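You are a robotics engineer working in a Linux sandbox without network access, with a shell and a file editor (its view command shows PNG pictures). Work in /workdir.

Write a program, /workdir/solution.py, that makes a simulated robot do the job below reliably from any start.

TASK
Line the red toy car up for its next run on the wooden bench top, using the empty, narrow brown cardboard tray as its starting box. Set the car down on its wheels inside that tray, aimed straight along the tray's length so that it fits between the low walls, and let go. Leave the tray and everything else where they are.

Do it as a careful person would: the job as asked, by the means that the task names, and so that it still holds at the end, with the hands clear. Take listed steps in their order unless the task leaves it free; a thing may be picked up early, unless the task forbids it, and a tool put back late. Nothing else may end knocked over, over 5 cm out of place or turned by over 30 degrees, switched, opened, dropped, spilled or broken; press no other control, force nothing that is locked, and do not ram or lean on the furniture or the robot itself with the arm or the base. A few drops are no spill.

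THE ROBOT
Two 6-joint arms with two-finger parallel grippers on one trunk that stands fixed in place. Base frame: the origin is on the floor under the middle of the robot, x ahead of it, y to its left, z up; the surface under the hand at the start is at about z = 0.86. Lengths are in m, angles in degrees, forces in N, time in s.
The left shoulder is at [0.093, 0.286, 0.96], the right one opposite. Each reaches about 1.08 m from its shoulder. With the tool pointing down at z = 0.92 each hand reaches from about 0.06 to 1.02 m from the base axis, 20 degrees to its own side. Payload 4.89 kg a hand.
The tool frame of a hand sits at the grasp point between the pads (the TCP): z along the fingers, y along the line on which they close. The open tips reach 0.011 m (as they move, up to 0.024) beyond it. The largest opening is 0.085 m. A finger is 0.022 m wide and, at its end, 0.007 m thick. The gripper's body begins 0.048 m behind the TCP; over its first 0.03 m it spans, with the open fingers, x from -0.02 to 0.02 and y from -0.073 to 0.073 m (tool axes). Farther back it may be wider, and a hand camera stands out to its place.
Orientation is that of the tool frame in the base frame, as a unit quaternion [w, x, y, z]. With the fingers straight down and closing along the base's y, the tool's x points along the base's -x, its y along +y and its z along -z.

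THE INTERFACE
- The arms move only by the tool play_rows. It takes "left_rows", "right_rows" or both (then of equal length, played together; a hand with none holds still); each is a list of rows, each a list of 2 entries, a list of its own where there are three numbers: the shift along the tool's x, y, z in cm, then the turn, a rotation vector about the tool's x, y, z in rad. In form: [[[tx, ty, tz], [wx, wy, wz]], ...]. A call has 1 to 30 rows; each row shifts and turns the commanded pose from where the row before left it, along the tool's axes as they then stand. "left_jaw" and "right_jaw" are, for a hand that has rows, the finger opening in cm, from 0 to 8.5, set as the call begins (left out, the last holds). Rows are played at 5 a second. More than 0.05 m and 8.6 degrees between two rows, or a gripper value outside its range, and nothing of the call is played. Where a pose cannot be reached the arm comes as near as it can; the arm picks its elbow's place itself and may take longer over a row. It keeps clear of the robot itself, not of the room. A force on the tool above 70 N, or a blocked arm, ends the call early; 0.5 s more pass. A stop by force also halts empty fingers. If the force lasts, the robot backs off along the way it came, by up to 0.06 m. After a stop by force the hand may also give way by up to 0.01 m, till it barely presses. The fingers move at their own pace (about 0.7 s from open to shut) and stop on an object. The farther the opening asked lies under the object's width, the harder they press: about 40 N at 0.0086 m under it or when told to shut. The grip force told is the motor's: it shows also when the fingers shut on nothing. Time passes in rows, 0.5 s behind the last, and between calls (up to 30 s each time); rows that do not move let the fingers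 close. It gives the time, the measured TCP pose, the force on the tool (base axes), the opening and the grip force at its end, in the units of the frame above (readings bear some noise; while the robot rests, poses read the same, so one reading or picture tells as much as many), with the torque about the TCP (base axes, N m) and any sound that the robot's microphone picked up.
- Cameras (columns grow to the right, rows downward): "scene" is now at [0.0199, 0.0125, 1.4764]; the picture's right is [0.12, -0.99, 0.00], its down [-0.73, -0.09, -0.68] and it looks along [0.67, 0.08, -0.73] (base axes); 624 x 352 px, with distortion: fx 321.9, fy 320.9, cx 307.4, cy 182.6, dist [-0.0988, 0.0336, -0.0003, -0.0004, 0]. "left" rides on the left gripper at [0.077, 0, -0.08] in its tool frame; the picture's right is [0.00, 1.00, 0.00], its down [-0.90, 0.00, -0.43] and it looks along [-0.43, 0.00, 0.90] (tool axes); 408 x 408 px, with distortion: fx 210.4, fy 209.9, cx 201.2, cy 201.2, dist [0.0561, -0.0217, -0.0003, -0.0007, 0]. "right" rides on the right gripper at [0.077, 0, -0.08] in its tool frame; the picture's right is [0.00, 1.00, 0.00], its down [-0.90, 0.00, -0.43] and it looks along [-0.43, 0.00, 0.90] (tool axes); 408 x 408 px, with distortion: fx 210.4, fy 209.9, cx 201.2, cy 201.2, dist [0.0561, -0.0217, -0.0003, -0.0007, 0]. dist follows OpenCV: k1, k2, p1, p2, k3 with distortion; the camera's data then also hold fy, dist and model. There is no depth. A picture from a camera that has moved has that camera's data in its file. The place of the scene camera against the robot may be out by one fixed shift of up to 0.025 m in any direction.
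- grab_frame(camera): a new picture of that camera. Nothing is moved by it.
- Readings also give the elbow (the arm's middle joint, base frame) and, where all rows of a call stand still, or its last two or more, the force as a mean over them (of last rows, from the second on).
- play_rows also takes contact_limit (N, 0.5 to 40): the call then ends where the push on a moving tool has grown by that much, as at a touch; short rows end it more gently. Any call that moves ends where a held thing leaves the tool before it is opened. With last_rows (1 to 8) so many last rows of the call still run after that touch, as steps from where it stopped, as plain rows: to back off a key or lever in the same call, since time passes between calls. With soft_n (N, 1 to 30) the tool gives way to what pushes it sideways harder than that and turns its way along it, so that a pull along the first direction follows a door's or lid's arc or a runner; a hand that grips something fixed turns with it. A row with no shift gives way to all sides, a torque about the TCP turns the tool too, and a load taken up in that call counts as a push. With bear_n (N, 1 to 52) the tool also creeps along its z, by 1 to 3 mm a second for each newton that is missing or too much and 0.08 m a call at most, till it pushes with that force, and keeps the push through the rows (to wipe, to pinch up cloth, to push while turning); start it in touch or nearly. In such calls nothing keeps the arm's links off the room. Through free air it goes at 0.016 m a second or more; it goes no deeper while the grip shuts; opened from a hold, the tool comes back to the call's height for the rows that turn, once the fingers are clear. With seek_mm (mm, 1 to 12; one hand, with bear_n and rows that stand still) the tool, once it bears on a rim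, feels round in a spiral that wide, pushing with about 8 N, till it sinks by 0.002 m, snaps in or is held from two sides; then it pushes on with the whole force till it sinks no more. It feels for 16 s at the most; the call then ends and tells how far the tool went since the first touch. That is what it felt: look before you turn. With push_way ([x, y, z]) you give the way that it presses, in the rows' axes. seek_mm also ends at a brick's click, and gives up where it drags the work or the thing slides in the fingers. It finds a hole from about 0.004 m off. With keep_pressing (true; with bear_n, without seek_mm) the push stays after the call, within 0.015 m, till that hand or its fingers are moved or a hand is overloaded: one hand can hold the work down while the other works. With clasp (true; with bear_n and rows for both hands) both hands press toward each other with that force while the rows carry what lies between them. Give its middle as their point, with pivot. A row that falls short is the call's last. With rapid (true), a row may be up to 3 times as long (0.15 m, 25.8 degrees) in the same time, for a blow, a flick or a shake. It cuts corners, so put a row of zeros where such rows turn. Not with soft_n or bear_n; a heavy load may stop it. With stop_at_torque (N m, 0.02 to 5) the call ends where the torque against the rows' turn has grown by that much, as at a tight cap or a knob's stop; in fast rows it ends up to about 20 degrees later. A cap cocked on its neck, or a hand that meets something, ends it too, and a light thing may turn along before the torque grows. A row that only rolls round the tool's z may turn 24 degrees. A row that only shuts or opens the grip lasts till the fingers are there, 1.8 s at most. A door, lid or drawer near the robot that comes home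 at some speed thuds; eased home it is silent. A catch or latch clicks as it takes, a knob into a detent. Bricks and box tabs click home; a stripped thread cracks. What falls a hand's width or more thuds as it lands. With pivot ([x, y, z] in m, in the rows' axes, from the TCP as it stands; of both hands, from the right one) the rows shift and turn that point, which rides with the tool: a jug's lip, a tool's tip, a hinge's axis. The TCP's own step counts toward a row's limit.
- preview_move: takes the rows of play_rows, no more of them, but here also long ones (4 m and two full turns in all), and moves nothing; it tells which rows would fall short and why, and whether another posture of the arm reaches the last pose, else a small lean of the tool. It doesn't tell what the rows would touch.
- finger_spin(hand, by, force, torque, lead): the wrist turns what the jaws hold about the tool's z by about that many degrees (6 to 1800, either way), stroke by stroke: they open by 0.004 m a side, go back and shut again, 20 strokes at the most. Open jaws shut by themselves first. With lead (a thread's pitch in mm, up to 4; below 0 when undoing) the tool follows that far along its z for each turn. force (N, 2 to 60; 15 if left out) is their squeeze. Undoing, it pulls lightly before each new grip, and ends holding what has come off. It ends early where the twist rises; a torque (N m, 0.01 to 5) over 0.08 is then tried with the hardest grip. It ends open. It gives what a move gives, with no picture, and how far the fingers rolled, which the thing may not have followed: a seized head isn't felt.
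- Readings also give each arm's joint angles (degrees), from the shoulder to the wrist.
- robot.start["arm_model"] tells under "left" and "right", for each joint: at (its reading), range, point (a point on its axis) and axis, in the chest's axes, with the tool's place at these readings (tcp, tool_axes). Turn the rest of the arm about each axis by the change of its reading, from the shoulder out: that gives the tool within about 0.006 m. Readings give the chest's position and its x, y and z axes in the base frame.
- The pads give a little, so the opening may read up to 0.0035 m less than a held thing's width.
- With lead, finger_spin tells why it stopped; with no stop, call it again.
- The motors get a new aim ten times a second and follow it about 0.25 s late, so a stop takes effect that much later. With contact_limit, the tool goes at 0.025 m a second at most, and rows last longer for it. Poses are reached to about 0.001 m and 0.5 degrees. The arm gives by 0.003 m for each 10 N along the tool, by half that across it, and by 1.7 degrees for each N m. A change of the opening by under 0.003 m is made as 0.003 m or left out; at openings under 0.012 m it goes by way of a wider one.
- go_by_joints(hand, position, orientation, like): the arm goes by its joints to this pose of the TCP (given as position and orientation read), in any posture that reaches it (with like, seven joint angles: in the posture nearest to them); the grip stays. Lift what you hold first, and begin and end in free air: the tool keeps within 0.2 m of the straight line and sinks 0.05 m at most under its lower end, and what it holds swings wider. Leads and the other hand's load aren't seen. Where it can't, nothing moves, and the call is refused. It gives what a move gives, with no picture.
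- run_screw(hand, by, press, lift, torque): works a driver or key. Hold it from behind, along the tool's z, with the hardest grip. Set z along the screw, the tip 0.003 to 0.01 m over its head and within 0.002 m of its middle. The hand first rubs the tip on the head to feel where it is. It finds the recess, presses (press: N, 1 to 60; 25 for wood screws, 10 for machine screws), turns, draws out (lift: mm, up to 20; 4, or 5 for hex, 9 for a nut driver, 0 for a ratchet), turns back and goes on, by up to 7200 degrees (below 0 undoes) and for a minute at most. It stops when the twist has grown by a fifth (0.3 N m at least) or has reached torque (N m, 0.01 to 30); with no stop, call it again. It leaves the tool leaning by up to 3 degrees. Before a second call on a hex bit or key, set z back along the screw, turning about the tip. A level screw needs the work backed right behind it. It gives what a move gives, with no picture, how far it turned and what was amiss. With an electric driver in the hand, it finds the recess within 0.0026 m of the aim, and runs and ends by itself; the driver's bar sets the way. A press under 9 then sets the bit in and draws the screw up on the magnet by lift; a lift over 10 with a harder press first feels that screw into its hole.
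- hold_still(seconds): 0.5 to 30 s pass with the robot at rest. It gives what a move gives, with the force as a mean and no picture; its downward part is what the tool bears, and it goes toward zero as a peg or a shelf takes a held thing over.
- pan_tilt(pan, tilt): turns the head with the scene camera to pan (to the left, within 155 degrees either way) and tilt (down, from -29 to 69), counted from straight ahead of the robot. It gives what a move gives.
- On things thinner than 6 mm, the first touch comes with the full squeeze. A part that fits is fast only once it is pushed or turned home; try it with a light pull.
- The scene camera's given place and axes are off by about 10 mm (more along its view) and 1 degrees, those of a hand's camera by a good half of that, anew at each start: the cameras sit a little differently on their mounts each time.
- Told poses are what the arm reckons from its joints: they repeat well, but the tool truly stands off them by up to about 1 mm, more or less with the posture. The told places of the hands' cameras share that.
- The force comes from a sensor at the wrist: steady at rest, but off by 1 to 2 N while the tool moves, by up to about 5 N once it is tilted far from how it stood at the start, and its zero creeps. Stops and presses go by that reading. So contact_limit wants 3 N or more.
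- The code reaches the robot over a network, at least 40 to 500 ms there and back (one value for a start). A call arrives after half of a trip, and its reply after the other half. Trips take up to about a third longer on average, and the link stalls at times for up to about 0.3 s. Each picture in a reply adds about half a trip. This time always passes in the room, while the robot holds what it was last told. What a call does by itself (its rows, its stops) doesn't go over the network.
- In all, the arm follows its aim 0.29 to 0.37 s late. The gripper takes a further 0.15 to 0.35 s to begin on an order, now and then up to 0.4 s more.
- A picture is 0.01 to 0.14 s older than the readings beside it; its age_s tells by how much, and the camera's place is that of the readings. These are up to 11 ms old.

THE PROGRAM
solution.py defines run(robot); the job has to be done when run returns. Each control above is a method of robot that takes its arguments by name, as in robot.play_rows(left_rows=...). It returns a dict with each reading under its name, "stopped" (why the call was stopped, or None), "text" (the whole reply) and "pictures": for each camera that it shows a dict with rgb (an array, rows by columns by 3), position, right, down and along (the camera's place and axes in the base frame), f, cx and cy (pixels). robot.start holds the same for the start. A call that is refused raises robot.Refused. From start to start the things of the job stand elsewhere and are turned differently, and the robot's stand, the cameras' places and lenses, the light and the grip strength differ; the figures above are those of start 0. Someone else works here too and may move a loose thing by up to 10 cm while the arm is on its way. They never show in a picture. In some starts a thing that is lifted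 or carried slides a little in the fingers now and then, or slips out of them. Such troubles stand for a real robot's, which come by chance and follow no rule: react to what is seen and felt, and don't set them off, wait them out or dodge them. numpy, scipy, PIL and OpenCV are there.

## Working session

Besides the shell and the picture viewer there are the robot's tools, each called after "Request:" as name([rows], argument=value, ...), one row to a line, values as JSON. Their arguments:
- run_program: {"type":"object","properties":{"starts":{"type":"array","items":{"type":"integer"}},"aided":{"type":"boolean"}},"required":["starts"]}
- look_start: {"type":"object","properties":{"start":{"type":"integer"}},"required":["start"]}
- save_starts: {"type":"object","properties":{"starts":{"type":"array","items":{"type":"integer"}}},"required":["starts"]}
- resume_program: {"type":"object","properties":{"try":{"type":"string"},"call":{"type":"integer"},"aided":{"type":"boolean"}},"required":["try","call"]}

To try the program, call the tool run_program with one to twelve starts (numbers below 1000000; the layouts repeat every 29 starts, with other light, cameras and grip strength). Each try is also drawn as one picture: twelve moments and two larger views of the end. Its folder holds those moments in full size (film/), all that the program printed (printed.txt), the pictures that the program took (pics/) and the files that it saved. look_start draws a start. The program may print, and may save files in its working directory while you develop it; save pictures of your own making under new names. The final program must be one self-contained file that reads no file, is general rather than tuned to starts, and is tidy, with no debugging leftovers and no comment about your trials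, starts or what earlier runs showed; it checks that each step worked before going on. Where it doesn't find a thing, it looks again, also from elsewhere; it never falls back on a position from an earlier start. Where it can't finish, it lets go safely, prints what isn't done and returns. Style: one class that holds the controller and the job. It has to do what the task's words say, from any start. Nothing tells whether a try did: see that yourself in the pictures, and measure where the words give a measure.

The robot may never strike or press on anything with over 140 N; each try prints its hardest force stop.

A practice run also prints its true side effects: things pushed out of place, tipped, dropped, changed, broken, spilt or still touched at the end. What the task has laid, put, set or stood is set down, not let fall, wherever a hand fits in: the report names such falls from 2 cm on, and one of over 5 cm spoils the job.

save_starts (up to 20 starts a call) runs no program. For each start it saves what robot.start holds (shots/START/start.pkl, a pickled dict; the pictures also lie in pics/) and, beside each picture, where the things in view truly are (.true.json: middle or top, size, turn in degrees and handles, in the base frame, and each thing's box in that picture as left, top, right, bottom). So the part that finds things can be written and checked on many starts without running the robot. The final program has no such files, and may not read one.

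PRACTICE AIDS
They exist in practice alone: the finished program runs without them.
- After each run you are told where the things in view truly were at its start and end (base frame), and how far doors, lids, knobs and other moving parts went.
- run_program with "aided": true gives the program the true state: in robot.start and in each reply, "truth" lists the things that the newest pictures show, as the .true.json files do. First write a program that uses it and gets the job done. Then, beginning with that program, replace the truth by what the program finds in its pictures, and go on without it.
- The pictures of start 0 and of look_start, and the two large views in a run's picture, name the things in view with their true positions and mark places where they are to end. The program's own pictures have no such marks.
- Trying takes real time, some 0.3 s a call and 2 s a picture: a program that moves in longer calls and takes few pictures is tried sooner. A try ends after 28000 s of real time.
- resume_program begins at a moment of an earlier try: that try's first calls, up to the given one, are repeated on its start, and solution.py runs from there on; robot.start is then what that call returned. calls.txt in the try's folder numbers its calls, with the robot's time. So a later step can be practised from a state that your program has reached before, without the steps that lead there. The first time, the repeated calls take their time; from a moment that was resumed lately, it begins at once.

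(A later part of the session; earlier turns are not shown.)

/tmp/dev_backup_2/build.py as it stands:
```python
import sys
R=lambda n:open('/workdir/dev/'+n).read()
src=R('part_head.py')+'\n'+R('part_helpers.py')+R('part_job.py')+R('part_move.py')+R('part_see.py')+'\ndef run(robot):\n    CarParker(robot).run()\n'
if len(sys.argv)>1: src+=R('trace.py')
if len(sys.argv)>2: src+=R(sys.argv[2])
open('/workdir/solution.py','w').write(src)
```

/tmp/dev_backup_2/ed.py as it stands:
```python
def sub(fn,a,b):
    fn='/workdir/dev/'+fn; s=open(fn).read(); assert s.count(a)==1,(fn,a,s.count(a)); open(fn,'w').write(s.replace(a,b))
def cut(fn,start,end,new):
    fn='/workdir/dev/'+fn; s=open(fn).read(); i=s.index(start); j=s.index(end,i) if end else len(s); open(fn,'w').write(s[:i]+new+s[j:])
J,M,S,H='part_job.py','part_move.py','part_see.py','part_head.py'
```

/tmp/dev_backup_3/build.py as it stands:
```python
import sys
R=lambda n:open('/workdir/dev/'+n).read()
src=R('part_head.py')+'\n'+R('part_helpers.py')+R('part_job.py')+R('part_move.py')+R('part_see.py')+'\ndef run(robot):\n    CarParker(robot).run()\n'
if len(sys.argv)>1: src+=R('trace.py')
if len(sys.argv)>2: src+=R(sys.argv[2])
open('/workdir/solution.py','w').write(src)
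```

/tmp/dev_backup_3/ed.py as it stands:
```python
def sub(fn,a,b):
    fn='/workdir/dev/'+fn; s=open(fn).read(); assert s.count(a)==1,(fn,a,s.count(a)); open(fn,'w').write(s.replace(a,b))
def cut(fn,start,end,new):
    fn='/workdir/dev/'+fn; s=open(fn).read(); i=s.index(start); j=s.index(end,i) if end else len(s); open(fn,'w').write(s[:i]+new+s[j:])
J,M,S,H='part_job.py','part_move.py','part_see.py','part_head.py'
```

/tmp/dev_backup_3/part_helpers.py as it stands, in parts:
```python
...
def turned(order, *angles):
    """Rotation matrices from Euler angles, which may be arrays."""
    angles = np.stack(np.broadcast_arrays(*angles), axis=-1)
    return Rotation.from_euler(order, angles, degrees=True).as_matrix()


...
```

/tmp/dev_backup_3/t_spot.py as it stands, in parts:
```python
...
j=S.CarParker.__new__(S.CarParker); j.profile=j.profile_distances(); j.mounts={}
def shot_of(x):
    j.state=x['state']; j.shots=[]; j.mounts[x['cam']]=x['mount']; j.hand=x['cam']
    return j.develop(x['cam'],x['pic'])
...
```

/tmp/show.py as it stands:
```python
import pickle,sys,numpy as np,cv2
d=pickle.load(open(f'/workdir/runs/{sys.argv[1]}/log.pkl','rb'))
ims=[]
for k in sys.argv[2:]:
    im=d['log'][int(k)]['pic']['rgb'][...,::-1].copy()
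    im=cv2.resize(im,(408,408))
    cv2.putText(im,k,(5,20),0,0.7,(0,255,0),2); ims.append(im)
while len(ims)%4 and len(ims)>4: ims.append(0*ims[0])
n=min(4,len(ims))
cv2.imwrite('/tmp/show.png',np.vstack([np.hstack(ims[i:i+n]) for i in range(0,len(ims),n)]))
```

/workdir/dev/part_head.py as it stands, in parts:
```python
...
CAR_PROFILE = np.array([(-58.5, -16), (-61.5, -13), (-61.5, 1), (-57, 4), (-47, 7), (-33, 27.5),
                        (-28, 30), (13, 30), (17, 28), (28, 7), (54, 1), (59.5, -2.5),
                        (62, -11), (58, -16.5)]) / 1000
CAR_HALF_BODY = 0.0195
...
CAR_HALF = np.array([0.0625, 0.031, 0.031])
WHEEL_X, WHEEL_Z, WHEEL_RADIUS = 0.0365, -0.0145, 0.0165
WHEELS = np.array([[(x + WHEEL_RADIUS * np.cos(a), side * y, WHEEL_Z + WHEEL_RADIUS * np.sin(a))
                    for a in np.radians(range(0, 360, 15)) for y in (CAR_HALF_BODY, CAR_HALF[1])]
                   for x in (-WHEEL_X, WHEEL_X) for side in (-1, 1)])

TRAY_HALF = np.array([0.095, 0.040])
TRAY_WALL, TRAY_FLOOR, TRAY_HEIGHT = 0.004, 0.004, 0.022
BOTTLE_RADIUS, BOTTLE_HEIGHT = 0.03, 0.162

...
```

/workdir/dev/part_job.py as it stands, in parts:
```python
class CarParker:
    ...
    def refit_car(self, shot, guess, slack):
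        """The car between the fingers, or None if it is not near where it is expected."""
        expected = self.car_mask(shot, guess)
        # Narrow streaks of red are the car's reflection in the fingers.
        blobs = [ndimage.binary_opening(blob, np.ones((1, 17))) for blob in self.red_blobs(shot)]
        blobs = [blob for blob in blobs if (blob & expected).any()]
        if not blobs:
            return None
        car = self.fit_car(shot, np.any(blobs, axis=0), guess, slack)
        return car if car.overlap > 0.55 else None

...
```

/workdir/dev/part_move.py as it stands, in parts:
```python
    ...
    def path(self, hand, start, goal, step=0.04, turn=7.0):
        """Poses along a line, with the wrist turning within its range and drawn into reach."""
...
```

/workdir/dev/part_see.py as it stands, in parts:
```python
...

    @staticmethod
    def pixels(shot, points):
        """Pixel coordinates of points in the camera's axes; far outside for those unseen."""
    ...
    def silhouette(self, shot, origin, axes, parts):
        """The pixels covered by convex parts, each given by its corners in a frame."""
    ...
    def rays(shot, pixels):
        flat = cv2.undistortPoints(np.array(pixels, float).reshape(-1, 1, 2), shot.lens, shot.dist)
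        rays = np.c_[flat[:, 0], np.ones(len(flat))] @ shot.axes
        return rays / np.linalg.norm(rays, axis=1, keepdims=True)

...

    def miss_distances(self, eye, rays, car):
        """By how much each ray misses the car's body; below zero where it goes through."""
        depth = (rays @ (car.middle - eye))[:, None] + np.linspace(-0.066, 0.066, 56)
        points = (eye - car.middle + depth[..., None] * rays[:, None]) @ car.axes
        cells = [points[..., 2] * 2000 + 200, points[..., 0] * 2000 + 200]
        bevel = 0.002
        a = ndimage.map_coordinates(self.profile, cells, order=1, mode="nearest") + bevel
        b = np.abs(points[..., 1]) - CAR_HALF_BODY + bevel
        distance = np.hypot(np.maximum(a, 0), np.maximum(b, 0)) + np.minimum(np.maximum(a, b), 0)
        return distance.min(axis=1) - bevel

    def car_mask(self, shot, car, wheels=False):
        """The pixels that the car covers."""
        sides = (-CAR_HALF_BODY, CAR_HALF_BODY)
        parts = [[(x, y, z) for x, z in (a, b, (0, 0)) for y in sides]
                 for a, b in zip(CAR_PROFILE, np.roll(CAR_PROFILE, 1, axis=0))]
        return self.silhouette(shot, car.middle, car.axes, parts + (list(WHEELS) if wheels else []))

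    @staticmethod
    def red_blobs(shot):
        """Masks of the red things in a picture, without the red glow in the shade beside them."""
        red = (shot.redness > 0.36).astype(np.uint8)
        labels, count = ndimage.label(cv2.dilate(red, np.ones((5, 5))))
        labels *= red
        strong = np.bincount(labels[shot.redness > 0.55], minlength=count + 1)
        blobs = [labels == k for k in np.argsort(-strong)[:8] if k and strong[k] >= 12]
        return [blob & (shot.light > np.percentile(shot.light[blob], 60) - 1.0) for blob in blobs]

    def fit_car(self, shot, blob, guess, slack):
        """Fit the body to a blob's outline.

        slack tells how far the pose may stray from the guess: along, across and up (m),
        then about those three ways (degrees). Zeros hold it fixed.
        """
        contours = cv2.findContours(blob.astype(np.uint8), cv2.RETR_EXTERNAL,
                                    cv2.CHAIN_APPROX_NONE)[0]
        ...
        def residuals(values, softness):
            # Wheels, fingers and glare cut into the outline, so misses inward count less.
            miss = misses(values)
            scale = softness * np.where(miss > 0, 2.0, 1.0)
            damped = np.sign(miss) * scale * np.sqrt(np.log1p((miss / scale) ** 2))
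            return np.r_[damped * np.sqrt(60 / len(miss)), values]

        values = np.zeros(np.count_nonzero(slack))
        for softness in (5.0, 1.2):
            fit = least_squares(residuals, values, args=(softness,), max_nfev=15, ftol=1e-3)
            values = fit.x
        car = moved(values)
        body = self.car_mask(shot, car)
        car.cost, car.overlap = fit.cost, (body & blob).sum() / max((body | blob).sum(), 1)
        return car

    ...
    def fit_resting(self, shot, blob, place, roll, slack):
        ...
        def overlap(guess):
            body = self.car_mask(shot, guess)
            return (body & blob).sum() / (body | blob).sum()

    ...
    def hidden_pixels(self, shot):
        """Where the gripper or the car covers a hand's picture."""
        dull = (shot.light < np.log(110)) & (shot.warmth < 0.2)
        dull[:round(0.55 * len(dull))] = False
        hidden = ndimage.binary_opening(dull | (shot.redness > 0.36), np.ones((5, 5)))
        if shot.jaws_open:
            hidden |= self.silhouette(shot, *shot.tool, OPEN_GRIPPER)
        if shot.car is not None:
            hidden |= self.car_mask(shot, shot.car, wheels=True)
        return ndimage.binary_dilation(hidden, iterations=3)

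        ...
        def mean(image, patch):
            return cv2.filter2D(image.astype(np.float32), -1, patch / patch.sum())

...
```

```bash
cd /workdir/runs && cut -c1-190 018_start79/trace.txt | head -90; cat 018_start79/calls.txt | sed -n '30,64p' | tr '\n' ';'
```

```text
       pic 0 scene TRUE toy car [0.786, 0.099, 0.891] 83.0 0 TRUE egg tray [0.689, 0.231, 0.864] -120.0 
   6.0 spot_car() car[0.7905 0.0978 0.891 ] yaw 58.3 tilt 0.0 cost 26 ov 0.59
       pic 1 left TRUE toy car [0.786, 0.099, 0.891] 83.0 0 TRUE egg tray [0.689, 0.231, 0.864] -120.0 
  10.3 spot_car() car[0.7869 0.0982 0.891 ] yaw 83.5 tilt 0.0 cost 25 ov 0.78
  10.3 sight_car() 0.02997267340748799
       pic 2 left TRUE toy car [0.786, 0.099, 0.891] 83.0 0 TRUE egg tray [0.689, 0.231, 0.864] -120.0 
  12.9 plan_grip() plan left cost 2 [ 0.787  0.098  0.906 83.514  0.     0.   ] -> 60
       pic 3 left TRUE toy car [0.786, 0.099, 0.891] 83.0 0 TRUE egg tray [0.689, 0.231, 0.864] -120.0 
  20.2 spot_car() car[0.7904 0.095  0.891 ] yaw 85.2 tilt 0.0 cost 44 ov 0.76
  20.2 fit_tray(0.12, 60) tray[ 0.687  0.229 60.   ] sc 1.005 merit 0.62 seen 1.00 clear 0.62
  20.2 plan_grip() plan left cost -12 [ 0.787  0.098  0.906 83.514  0.     0.   ] -> 60
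       pic 4 left TRUE toy car [0.786, 0.099, 0.891] 83.0 0 TRUE egg tray [0.689, 0.231, 0.864] -120.0 
  23.8 spot_car() car[0.7865 0.0977 0.891 ] yaw 83.0 tilt 0.0 cost 30 ov 0.82
  23.8 sight_car() 0.0011214877968443147
  23.8 plan_grip() plan left cost -12 [ 0.787  0.098  0.906 83.044  0.     0.   ] -> 60
       pic 5 left TRUE toy car [0.786, 0.099, 0.891] 83.0 0 TRUE egg tray [0.689, 0.231, 0.864] -120.0 
  26.6 spot_car() car[0.7862 0.0985 0.891 ] yaw 83.4 tilt 0.0 cost 57 ov 0.80
  26.6 sight_car() 0.0012397801054377104
       pic 6 left TRUE toy car [0.786, 0.099, 0.891] 83.0 0 TRUE egg tray [0.689, 0.231, 0.864] -120.0 
  31.8 refit_car() car[0.786  0.0995 0.8876] yaw 83.3 tilt 0.4 cost 44 ov 0.71
       pic 7 left TRUE toy car [0.786, 0.099, 0.937] 83.0 1 TRUE egg tray [0.689, 0.231, 0.864] -120.0 
  36.0 refit_car() car[0.7856 0.1005 0.9354] yaw 83.7 tilt 0.5 cost 44 ov 0.73
  36.0 refit_car() car[0.7857 0.1001 0.9317] yaw 83.3 tilt 10.4 cost 47 ov 0.76
  36.0 fit_tray(0.012, 3) tray[ 0.6873  0.2295 60.    ] sc 1.005 merit 0.61 seen 1.00 clear 0.61
       pic 8 left TRUE toy car [0.757, 0.169, 0.927] 74.0 1 TRUE egg tray [0.689, 0.231, 0.864] -120.0 
  37.8 refit_car() car[0.7564 0.17   0.9259] yaw 73.9 tilt 0.5 cost 52 ov 0.72
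  37.8 refit_car() car[0.7564 0.1701 0.9257] yaw 73.9 tilt 1.1 cost 52 ov 0.72
       pic 9 left TRUE toy car [0.757, 0.169, 0.939] 74.0 1 TRUE egg tray [0.689, 0.231, 0.864] -120.0 
  38.9 refit_car() car[0.7566 0.17   0.9374] yaw 73.8 tilt 0.5 cost 49 ov 0.72
  38.9 refit_car() car[0.7567 0.1702 0.9353] yaw 73.7 tilt 5.6 cost 50 ov 0.74
       pic 10 left TRUE toy car [0.742, 0.203, 0.939] 69.0 1 TRUE egg tray [0.689, 0.231, 0.864] -120.0 
  40.1 refit_car() car[0.7421 0.2037 0.9372] yaw 69.0 tilt 0.3 cost 54 ov 0.73
  40.1 refit_car() car[0.742  0.2035 0.9381] yaw 69.1 tilt 2.0 cost 53 ov 0.71
DROP
  47.0 let_go() None
       pic 11 scene TRUE toy car [0.744, 0.221, 0.9] 61.0 21 TRUE egg tray [0.689, 0.231, 0.864] -120.0 
  51.8 spot_car() car[0.7547 0.2215 0.891 ] yaw 45.6 tilt 0.0 cost 27 ov 0.67
       pic 12 left TRUE toy car [0.744, 0.221, 0.9] 61.0 21 TRUE egg tray [0.689, 0.231, 0.864] -120.0 
  56.0 spot_car() car[0.7408 0.2205 0.8998] yaw 63.0 tilt 15.8 cost 20 ov 0.87
  56.0 sight_car() 0.034726482685858484
       pic 13 left TRUE toy car [0.744, 0.221, 0.9] 61.0 21 TRUE egg tray [0.689, 0.231, 0.864] -120.0 
  59.1 plan_grip() plan left cost -14 [ 0.741  0.221  0.915 63.005  0.     0.   ] -> 60
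       pic 14 left TRUE toy car [0.744, 0.221, 0.9] 61.0 21 TRUE egg tray [0.689, 0.231, 0.864] -120.0 
  62.4 spot_car() car[0.7444 0.2194 0.9031] yaw 62.7 tilt 24.9 cost 38 ov 0.83
  62.4 fit_tray(0.12, 60) tray[ 0.6881  0.2286 59.5   ] sc 1.005 merit 0.44 seen 0.69 clear 0.64
  62.4 plan_grip() plan left cost -14 [ 0.741  0.221  0.915 63.005  0.     0.   ] -> 60
       pic 15 left TRUE toy car [0.744, 0.221, 0.9] 61.0 21 TRUE egg tray [0.689, 0.231, 0.864] -120.0 
  66.0 spot_car() car[0.7454 0.2209 0.8992] yaw 61.8 tilt 16.2 cost 24 ov 0.90
  66.0 sight_car() 0.0058097083354005565
  66.0 plan_grip() plan left cost -14 [ 0.745  0.221  0.914 61.837  0.     0.   ] -> 60
       pic 16 left TRUE toy car [0.744, 0.221, 0.9] 61.0 21 TRUE egg tray [0.689, 0.231, 0.864] -120.0 
  69.4 spot_car() car[0.7447 0.2204 0.8986] yaw 61.2 tilt 16.6 cost 24 ov 0.89
  69.4 sight_car() 0.0016784373903485491
       pic 17 left TRUE toy car [0.744, 0.221, 0.9] 61.0 21 TRUE egg tray [0.689, 0.231, 0.864] -120.0 
  74.8 refit_car() car[0.7448 0.2212 0.8986] yaw 61.2 tilt 17.5 cost 47 ov 0.84
       pic 18 left TRUE toy car [0.743, 0.22, 0.91] 61.0 3 TRUE egg tray [0.688, 0.231, 0.864] -120.0 
  79.1 refit_car() car[0.7459 0.2186 0.9052] yaw 57.5 tilt 0.7 cost 75 ov 0.77
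  79.1 refit_car() car[0.7465 0.2186 0.9029] yaw 56.6 tilt 5.8 cost 58 ov 0.80
  79.1 fit_tray(0.012, 3) tray[ 0.6883  0.2289 59.75  ] sc 1.005 merit 0.44 seen 0.70 clear 0.63
  80.7 STOP stopped in row 3 (left hand): the held thing left the tool; the commanded pose is now the 
  84.0 let_go() None
       pic 19 scene TRUE toy car [0.81, 0.181, 0.889] 52.0 111 TRUE egg tray [0.687, 0.233, 0.864] -120.0 
  88.1 spot_car() car[0.8134 0.1894 0.891 ] yaw 42.3 tilt 0.0 cost 33 ov 0.60
       pic 20 left TRUE toy car [0.81, 0.181, 0.889] 52.0 111 TRUE egg tray [0.687, 0.233, 0.864] -120.0 
  91.6 spot_car() car[0.8028 0.1842 0.9038] yaw 52.3 tilt 0.0 cost 80 ov 0.54
  91.6 sight_car() 0.0278506184169656
       pic 21 left TRUE toy car [0.81, 0.181, 0.889] 52.0 111 TRUE egg tray [0.687, 0.233, 0.864] -120.0 
  93.8 plan_grip() plan left cost -13 [ 0.803  0.184  0.919 52.35   0.     0.   ] -> 60
       pic 22 left TRUE toy car [0.81, 0.181, 0.889] 52.0 111 TRUE egg tray [0.687, 0.233, 0.864] -120.0 
  97.2 spot_car() car[0.8059 0.1835 0.895 ] yaw 51.7 tilt 0.0 cost 84 ov 0.64
  97.2 fit_tray(0.12, 60) tray[ 0.6859  0.2312 60.25  ] sc 1.000 merit 0.62 seen 1.00 clear 0.62
  97.2 plan_grip() plan left cost -13 [ 0.803  0.184  0.919 52.35   0.     0.   ] -> 60
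       pic 23 left TRUE toy car [0.81, 0.181, 0.889] 52.0 111 TRUE egg tray [0.687, 0.233, 0.864] -120.0 
 100.5 spot_car() car[0.8099 0.1802 0.8924] yaw 51.0 tilt 109.4 cost 56 ov 0.52
 100.5 sight_car() 0.015423062843949871
       pic 24 scene TRUE toy car [0.81, 0.181, 0.889] 52.0 111 TRUE egg tray [0.687, 0.233, 0.864] -120.0 
 105.9 spot_car() car[0.8127 0.1885 0.891 ] yaw 42.4 tilt 0.0 cost 32 ov 0.63
       pic 25 left TRUE toy car [0.81, 0.181, 0.889] 52.0 111 TRUE egg tray [0.687, 0.233, 0.864] -120.0 
 109.4 spot_car() car[0.8029 0.1846 0.904 ] yaw 52.8 tilt 0.0 cost 82 ov 0.55
 109.4 sight_car() 0.027680684988814444
       pic 26 left TRUE toy car [0.81, 0.181, 0.889] 52.0 111 TRUE egg tray [0.687, 0.233, 0.864] -120.0 
 111.7 plan_grip() plan left cost -13 [ 0.803  0.185  0.919 52.83   0.     0.   ] -> 60
       pic 27 left TRUE toy car [0.81, 0.181, 0.889] 52.0 111 TRUE egg tray [0.687, 0.233, 0.864] -120.0 
 115.3 spot_car() car[0.805  0.1839 0.8966] yaw 51.6 tilt 0.0 cost 81 ov 0.64
 115.3 fit_tray(0.12, 60) tray[ 0.6854  0.2311 60.25  ] sc 1.000 merit 0.63 seen 1.00 clear 0.63
 115.3 plan_grip() plan left cost -13 [ 0.803  0.185  0.919 52.83   0.     0.   ] -> 60
       pic 28 left TRUE toy car [0.81, 0.181, 0.889] 52.0 111 TRUE egg tray [0.687, 0.233, 0.864] -120.0 
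 118.6 spot_car() car[0.81   0.1802 0.8936] yaw 50.7 tilt 109.6 cost 57 ov 0.52
 118.6 sight_car() 0.01556389821894807
       pic 29 scene TRUE toy car [0.81, 0.181, 0.889] 52.0 111 TRUE egg tray [0.687, 0.233, 0.864] -120.0 
30 47.0 s play_rows;31 48.1 s play_rows;32 50.8 s play_rows;33 51.8 s pan_tilt;34 51.9 s grab_frame;35 56.0 s play_rows;36 56.0 s grab_frame;37 59.1 s play_rows;38 59.1 s grab_frame;39 62.4 s play_rows;40 62.4 s grab_frame;41 66.0 s play_rows;42 66.1 s grab_frame;43 69.4 s play_rows;44 69.5 s grab_frame;45 71.7 s play_rows;46 74.8 s play_rows;47 74.9 s grab_frame;48 77.6 s play_rows;49 79.1 s play_rows;50 79.1 s grab_frame;51 80.7 s play_rows;52 82.2 s play_rows;53 84.0 s play_rows;54 87.0 s play_rows;55 88.1 s pan_tilt;56 88.1 s grab_frame;57 91.6 s play_rows;58 91.6 s grab_frame;59 93.8 s play_rows;60 93.8 s grab_frame;61 97.2 s play_rows;62 97.2 s grab_frame;63 100.5 s play_rows;64 100.6 s grab_frame;
```

View /workdir/runs/018_start79/film.png

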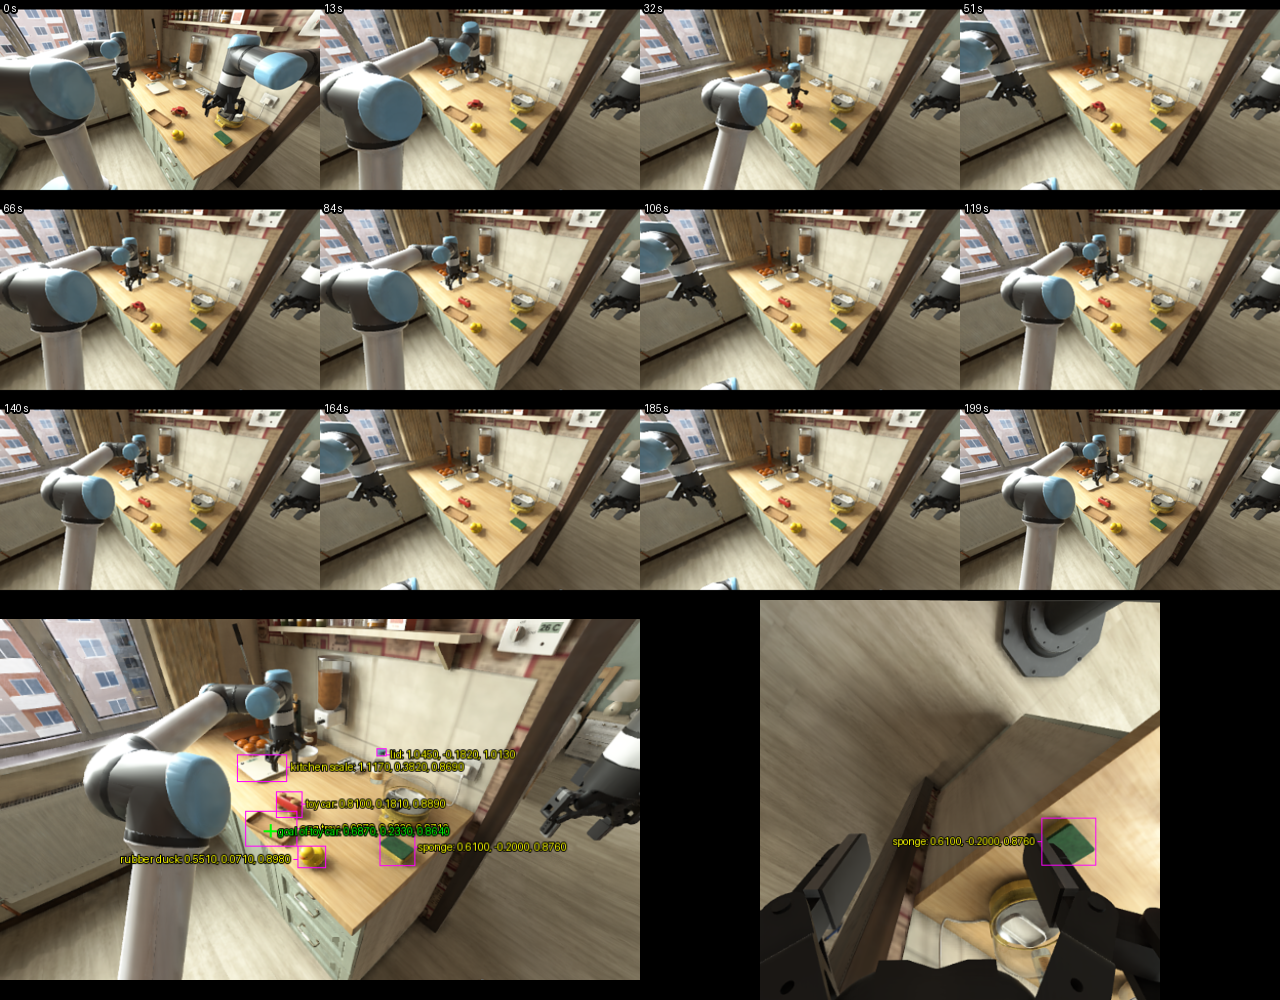

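```bash
cd /workdir/dev && cp -r /workdir/dev /tmp/dev_backup_4 && python3 /tmp/show.py 018_start79 16 17 18 20 21 22 23 28
```

```text
(no output)
```

View /tmp/show.png

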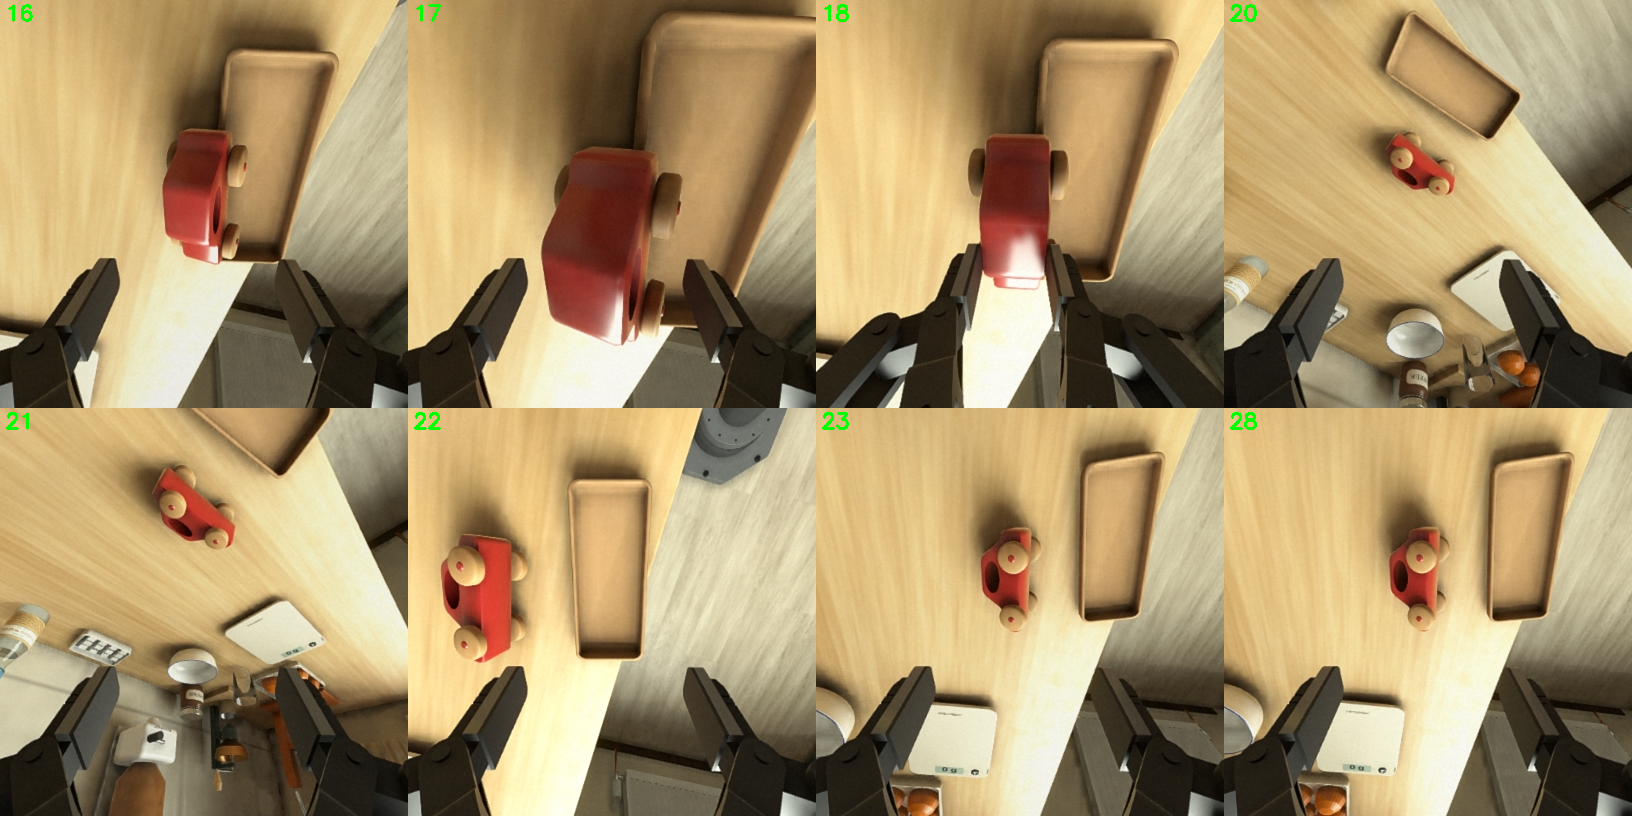

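```bash
cd /workdir/dev && cat t_spot.py mk_data.py; nproc; cp ../solution.py /tmp/sol_before_right.py
```

```text
from t_obs import *
np.set_printoptions(precision=1,suppress=True)
D=pickle.load(open('/tmp/open.pkl','rb'))
j=S.CarParker.__new__(S.CarParker); j.profile=j.profile_distances(); j.mounts={}
def shot_of(x):
    j.state=x['state']; j.shots=[]; j.mounts[x['cam']]=x['mount']; j.hand=x['cam']
    return j.develop(x['cam'],x['pic'])
def at_tray(x):
    T=x['T']; return 'egg tray' in T and np.linalg.norm(np.subtract(T['toy car']['centre'],T['egg tray']['centre'])[:2])<0.08
if __name__=='__main__':
  exec(sys.argv[1])
  R={0:[],1:[]}
  for x in D:
    if x['cam']=='scene' or 'toy car' not in x['T']: continue
    t=x['T']['toy car']; c=np.array(t['centre']); sh=shot_of(x)
    uv=j.project(sh,c+np.array([[.06,0,0],[-.06,0,0]])@S.level_axes(t['yaw']).T)
    if uv.min()<15 or uv[:,0].max()>393 or uv[:,1].max()>300 or np.linalg.norm(c-sh.eye)<0.15: continue
    k=int(at_tray(x))
    if not k and x['i']%2==0: continue
    if 'mod' in globals(): mod(sh,x)
    car=j.spot_car(sh,c)
    if car is None: R[k].append([99]*6); print(x['run'],x['i'],'none'); continue
    e=(car.middle-c)*1000; tilt=np.degrees(np.arccos(min(1,car.axes[2,2])))
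    r=[np.linalg.norm(e[:2]),e[2],abs(S.wrap(S.yaw_of(car.axes)-t['yaw'],180)),abs(tilt-t['tilt']),car.cost,abs(S.wrap(S.yaw_of(car.axes)-t['yaw']))>90]
    R[k].append(r)
    if r[0]>10 or abs(r[1])>6 or r[2]>5 or r[3]>10: print(k,x['run'],x['i'],np.array(r,float),'true tilt',t['tilt'],'ov %.2f'%car.overlap)
  for k in R:
    A=np.array(R[k],float); print('tray' if k else 'bench',len(A),'xy',np.percentile(A[:,0],[50,95]),'z',np.percentile(A[:,1],[5,50,95]),'yaw',np.percentile(A[:,2],[50,95]),'cost',np.percentile(A[:,4],[50,90,99]),'flips',A[:,5].sum())
from t_obs import *
import os
out=[]
for f in sorted(glob.glob('../runs/01[0-9]_start*')+glob.glob('../runs/009_start*')):
    if not os.path.exists(f+'/log.pkl'): continue
    d=pickle.load(open(f+'/log.pkl','rb'))
    j=S.CarParker(N(start=d['start'])); last={}
    for i,l in enumerate(d['log']):
        if not l['truth']: continue
        j.state=l['state']
        if l['cam']!='scene' and j.state[l['cam']+'_finger_gap']<0.084: continue
        sh=j.develop(l['cam'],l['pic'])
        if sh.jaws_open and sum(s.camera==sh.camera for s in j.shots)<9: j.calibrate(sh)
        T={t['name']:t for t in l['truth'] if 'centre' in t}
        out.append(dict(run=f[8:],i=i,cam=l['cam'],pic=l['pic'],state=l['state'],mount=j.mounts[l['cam']].copy(),T=T,last=i==len(d['log'])-1))
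pickle.dump(out,open('/tmp/open.pkl','wb')); print(len(out))
2
```

```bash
cd /workdir/dev && time python3 mk_data.py && time python3 t_spot.py pass | tee /tmp/spot_before.txt | tail -40
```

```text
1014
009_start34 9 none
1 010_start44 11 [ 3.3 -6.2  1.9  4.4 16.8  0. ] true tilt 20 ov 0.90
1 010_start44 12 [ 5.  -2.4  7.7 20.  77.1  0. ] true tilt 20 ov 0.85
1 010_start44 16 [ 5.6 -0.4  0.1 13.  22.3  0. ] true tilt 13 ov 0.90
1 010_start44 17 [ 1.4 -9.5  0.6 13.  14.1  1. ] true tilt 13 ov 0.79
1 010_start44 18 [ 1.4 -5.8  0.3 13.  55.7  0. ] true tilt 13 ov 0.75
1 010_start45 10 [ 2.3  2.9  0.5 12.  40.2  0. ] true tilt 12 ov 0.88
1 010_start45 11 [ 1.8  5.3  0.8 12.  33.1  0. ] true tilt 12 ov 0.91
1 010_start47 11 [ 1.7  1.7  0.8 10.6 44.8  0. ] true tilt 25 ov 0.84
1 010_start48 10 [ 4.4 -3.2  2.6 11.  62.2  1. ] true tilt 11 ov 0.71
1 010_start48 11 [ 0.8 -9.   2.7 11.  70.4  1. ] true tilt 11 ov 0.73
1 010_start48 12 [ 3.  -2.4  0.3 11.  79.9  0. ] true tilt 11 ov 0.69
1 014_start62 18 [ 4.  -2.   1.1 12.  21.7  0. ] true tilt 12 ov 0.90
1 014_start62 19 [ 3.4  0.3  1.1 12.  56.1  0. ] true tilt 12 ov 0.89
1 014_start62 20 [ 3.6 -1.   3.  12.  25.6  0. ] true tilt 12 ov 0.91
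1 014_start62 21 [ 3.2 -1.3  3.6 12.  28.9  0. ] true tilt 12 ov 0.91
0 016_start63 3 [38.7  0.  39.7  0.  87.9  0. ] true tilt 0 ov 0.42
017_start76 3 none
0 018_start79 21 [  9.6  15.2   0.1 111.   76.7   0. ] true tilt 111 ov 0.59
0 018_start79 23 [22.   6.2  0.5  9.2 63.   1. ] true tilt 111 ov 0.50
0 018_start79 25 [  7.8  14.8   1.  111.   81.7   0. ] true tilt 111 ov 0.55
0 018_start79 27 [  5.6   7.5   0.2 111.   80.9   0. ] true tilt 111 ov 0.64
0 018_start79 31 [  9.4  15.3   0.2 111.   76.1   0. ] true tilt 111 ov 0.60
0 018_start79 35 [  7.7  14.8   1.4 111.   80.6   0. ] true tilt 111 ov 0.55
0 018_start79 37 [  4.3   4.8   0.5 111.   84.6   0. ] true tilt 111 ov 0.65
0 018_start79 41 [  9.8  15.    0.7 111.   76.2   0. ] true tilt 111 ov 0.60
0 018_start79 45 [  7.4  14.4   1.1 111.   80.7   0. ] true tilt 111 ov 0.54
0 018_start79 47 [  5.4   6.2   1.2 111.   85.5   0. ] true tilt 111 ov 0.65
0 018_start81 13 [ 3.9 -7.   2.9 11.  17.4  0. ] true tilt 11 ov 0.92
0 018_start81 15 [ 3.4 -6.4  3.3 11.  15.2  0. ] true tilt 11 ov 0.92
0 018_start82 13 [ 0.3 -2.   0.5 12.  28.   0. ] true tilt 12 ov 0.90
0 018_start82 15 [ 1.3 -2.3  3.5 12.  23.5  0. ] true tilt 12 ov 0.91
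1 018_start85 11 [ 1.7 -0.8  1.8 19.  44.4  0. ] true tilt 19 ov 0.83
1 018_start85 12 [ 1.8 -0.6  1.2 19.  48.8  0. ] true tilt 19 ov 0.80
1 018_start85 13 [ 0.5  1.9  1.7 19.  92.6  0. ] true tilt 19 ov 0.77
bench 238 xy [2.1 7.7] z [0.  0.  3.8] yaw [0.5 2.9] cost [25.1 49.1 87. ] flips 204.0
tray 150 xy [1.5 4.3] z [-4.   0.3  2.9] yaw [0.4 2.6] cost [20.9 41.8 78.5] flips 21.0
real	2m5.246s
user	1m53.926s
sys	0m14.800s

real	0m57.093s
user	0m57.116s
sys	0m0.393s
```

```bash
cd /workdir/dev && cat > /tmp/e4.py <<'EOF'
import sys; sys.path.insert(0,'/workdir/dev')
from ed import *
cut(S,'    def miss_distances(self, eye, rays, car):','    @staticmethod\n    def red_blobs','''    def miss_distances(self, eye, rays, car):
        """By how much each ray misses the red of the car; below zero where it meets it.

        Wheels on the side that faces the eye hide the body behind them.
        """
        def past_slab(outline, faces, bevel):
            a, b = outline + bevel, faces + bevel
            outside = np.hypot(np.maximum(a, 0), np.maximum(b, 0))
            return (outside + np.minimum(np.maximum(a, b), 0)).min(axis=1) - bevel

        depth = (rays @ (car.middle - eye))[:, None] + np.linspace(-0.066, 0.066, 56)
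        x, y, z = np.moveaxis((eye - car.middle + depth[..., None] * rays[:, None]) @ car.axes, 2, 0)
        profile = ndimage.map_coordinates(self.profile, [z * 2000 + 200, x * 2000 + 200],
                                          order=1, mode="nearest")
        body = past_slab(profile, np.abs(y) - CAR_HALF_BODY, 0.002)
        side = self.facing_side(eye, car)
        if not side:
            return body
        wheels = past_slab(np.hypot(np.abs(x) - WHEEL_X, z - WHEEL_Z) - WHEEL_RADIUS,
                           np.maximum(CAR_HALF_BODY - side * y, side * y - CAR_HALF[1]), 0.004)
        return np.maximum(body, -wheels)

    @staticmethod
    def facing_side(eye, car):
        """Which side of the car an eye sees: 1 for its left, -1 for its right, 0 for neither."""
        offset = (eye - car.middle) @ car.axes[:, 1]
        return np.sign(offset) * (abs(offset) > CAR_HALF_BODY)

    def red_mask(self, shot, car):
        """The pixels in which the car shows red."""
        near_wheels = WHEELS[WHEELS[:, 0, 1] * self.facing_side(shot.eye, car) > 0]
        return (self.silhouette(shot, car.middle, car.axes, BODY)
                & ~self.silhouette(shot, car.middle, car.axes, near_wheels))

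''')
sub(S,'''        body = self.car_mask(shot, car)
        car.cost''','''        body = self.red_mask(shot, car)
        car.cost''')
sub(S,'body = self.car_mask(shot, guess)','body = self.red_mask(shot, guess)')
sub(S,'hidden |= self.car_mask(shot, shot.car, wheels=True)','hidden |= self.silhouette(shot, shot.car.middle, shot.car.axes, [*BODY, *WHEELS])')
sub(S,'# Wheels, fingers and glare cut into','# Fingers and glare cut into')
sub(J,'expected = self.car_mask(shot, guess)','expected = self.red_mask(shot, guess)')
sub(H,'''                   for x in (-WHEEL_X, WHEEL_X) for side in (-1, 1)])
''','''                   for x in (-WHEEL_X, WHEEL_X) for side in (-1, 1)])
BODY = np.array([[(x, y, z) for x, z in (a, b, (0, 0)) for y in (-CAR_HALF_BODY, CAR_HALF_BODY)]
                 for a, b in zip(CAR_PROFILE, np.roll(CAR_PROFILE, 1, axis=0))])
CAR_CORNERS = np.vstack([*BODY, *WHEELS])
''')
EOF
python3 /tmp/e4.py && python3 build.py && time python3 t_spot.py pass | tee /tmp/spot_after.txt | tail -40
```

```text
009_start34 9 none
1 010_start44 12 [ 5.  -2.4  7.7 20.  77.1  0. ] true tilt 20 ov 0.85
1 010_start44 16 [ 5.6 -0.4  0.1 13.  22.3  0. ] true tilt 13 ov 0.90
1 010_start44 17 [ 1.4 -9.5  0.6 13.  14.1  1. ] true tilt 13 ov 0.79
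1 010_start44 18 [ 1.4 -5.8  0.3 13.  55.7  0. ] true tilt 13 ov 0.75
1 010_start45 10 [ 2.3  3.3  0.3 12.  32.8  0. ] true tilt 12 ov 0.90
1 010_start45 11 [ 1.8  5.3  0.8 12.  33.1  0. ] true tilt 12 ov 0.91
1 010_start48 10 [ 4.4 -3.2  2.6 11.  62.2  1. ] true tilt 11 ov 0.71
1 010_start48 11 [ 0.9 -9.   3.1 11.  68.1  1. ] true tilt 11 ov 0.74
1 010_start48 12 [ 3.  -2.4  0.3 11.  79.9  0. ] true tilt 11 ov 0.69
1 014_start62 18 [ 4.3 -1.6  1.  12.  20.7  0. ] true tilt 12 ov 0.90
1 014_start62 20 [ 3.6 -1.   3.  12.  25.6  0. ] true tilt 12 ov 0.91
1 014_start62 21 [ 3.2 -1.3  3.6 12.  28.9  0. ] true tilt 12 ov 0.91
0 016_start63 3 [38.7  0.  39.7  0.  87.9  0. ] true tilt 0 ov 0.42
0 017_start76 3 [ 48.5   1.7  17.6 138.3  32.7   1. ] true tilt 0 ov 0.38
0 018_start79 23 [  4.3  27.3   1.8 111.  121.5   0. ] true tilt 111 ov 0.43
0 018_start79 27 [ 12.7  14.4   0.4 111.   85.2   0. ] true tilt 111 ov 0.62
0 018_start79 33 [  3.6  27.9   1.5 111.  124.4   0. ] true tilt 111 ov 0.43
0 018_start79 41 [ 9.8  9.6  0.5  2.9 36.1  1. ] true tilt 111 ov 0.72
0 018_start79 43 [ 5.1  5.9  0.1 30.  59.8  0. ] true tilt 111 ov 0.41
0 018_start79 47 [ 12.   12.3   0.8 111.   87.4   0. ] true tilt 111 ov 0.63
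0 018_start81 13 [ 3.9 -7.   3.  11.  17.6  0. ] true tilt 11 ov 0.90
0 018_start81 15 [ 3.4 -6.4  3.3 11.  15.2  0. ] true tilt 11 ov 0.92
0 018_start82 13 [ 0.5 -1.1  0.3 12.  27.4  0. ] true tilt 12 ov 0.90
0 018_start82 15 [ 1.3 -2.3  3.5 12.  23.5  0. ] true tilt 12 ov 0.91
1 018_start85 11 [ 1.8 -0.7  1.8 19.  41.9  0. ] true tilt 19 ov 0.85
1 018_start85 12 [ 2.  -0.7  1.4 19.  43.9  0. ] true tilt 19 ov 0.84
bench 238 xy [2.  5.9] z [0.  0.  1.7] yaw [0.5 1.8] cost [19.7 42.8 94.9] flips 105.0
tray 150 xy [1.5 4.3] z [-4.   0.5  3. ] yaw [0.4 2.2] cost [19.9 40.5 72.7] flips 21.0
real	1m3.341s
user	1m2.890s
sys	0m0.771s
```

```bash
cd /workdir/dev && cat > t_lying.py <<'EOF'
from t_spot import *
ims=[]
for x in D:
    if x['run']=='018_start79' and x['i'] in (20,21,22,23,27,43):
        sh=shot_of(x); t=x['T']['toy car']; c=np.array(t['centre'])
        blob=j.red_blobs(sh)[0]
        fits=[j.fit_car(sh,blob,N(middle=c,axes=S.turned('ZX',t['yaw'],r)),[.01,.01,.004,5,0,5]) for r in (111,-111)]
        car=min(fits,key=lambda f:f.cost); print(x['i'],[(round(f.cost),round(f.overlap,2)) for f in fits],(car.middle-c)*1000)
        u,v=np.argwhere(blob).mean(0).astype(int); sl=(slice(max(u-75,0),max(u-75,0)+150),slice(max(v-75,0),max(v-75,0)+150))
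        im=x['pic']['rgb'][...,::-1][sl]; m=np.dstack([0*blob,j.red_mask(sh,car),blob]).astype(np.uint8)[sl]*255
        red=np.dstack([np.clip(sh.redness*200+60,0,255)]*3).astype(np.uint8)[sl]
        ims.append(cv2.resize(np.vstack([im,red,m]),None,fx=1.8,fy=1.8,interpolation=0))
cv2.imwrite('/tmp/a.png',np.hstack(ims))
EOF
python3 t_lying.py
```

```text
20 [(7, np.float64(0.8)), (108, np.float64(0.51))] [-4.9  1.3  0.8]
21 [(7, np.float64(0.84)), (125, np.float64(0.49))] [-5.1  1.7  1.2]
22 [(20, np.float64(0.85)), (157, np.float64(0.55))] [-2.2  0.7  2.2]
23 [(11, np.float64(0.77)), (77, np.float64(0.54))] [-0.1 -1.4 -3.2]
27 [(11, np.float64(0.84)), (133, np.float64(0.56))] [-2.1  0.7  2.7]
43 [(11, np.float64(0.78)), (81, np.float64(0.54))] [-0.3 -1.5 -2.9]
```

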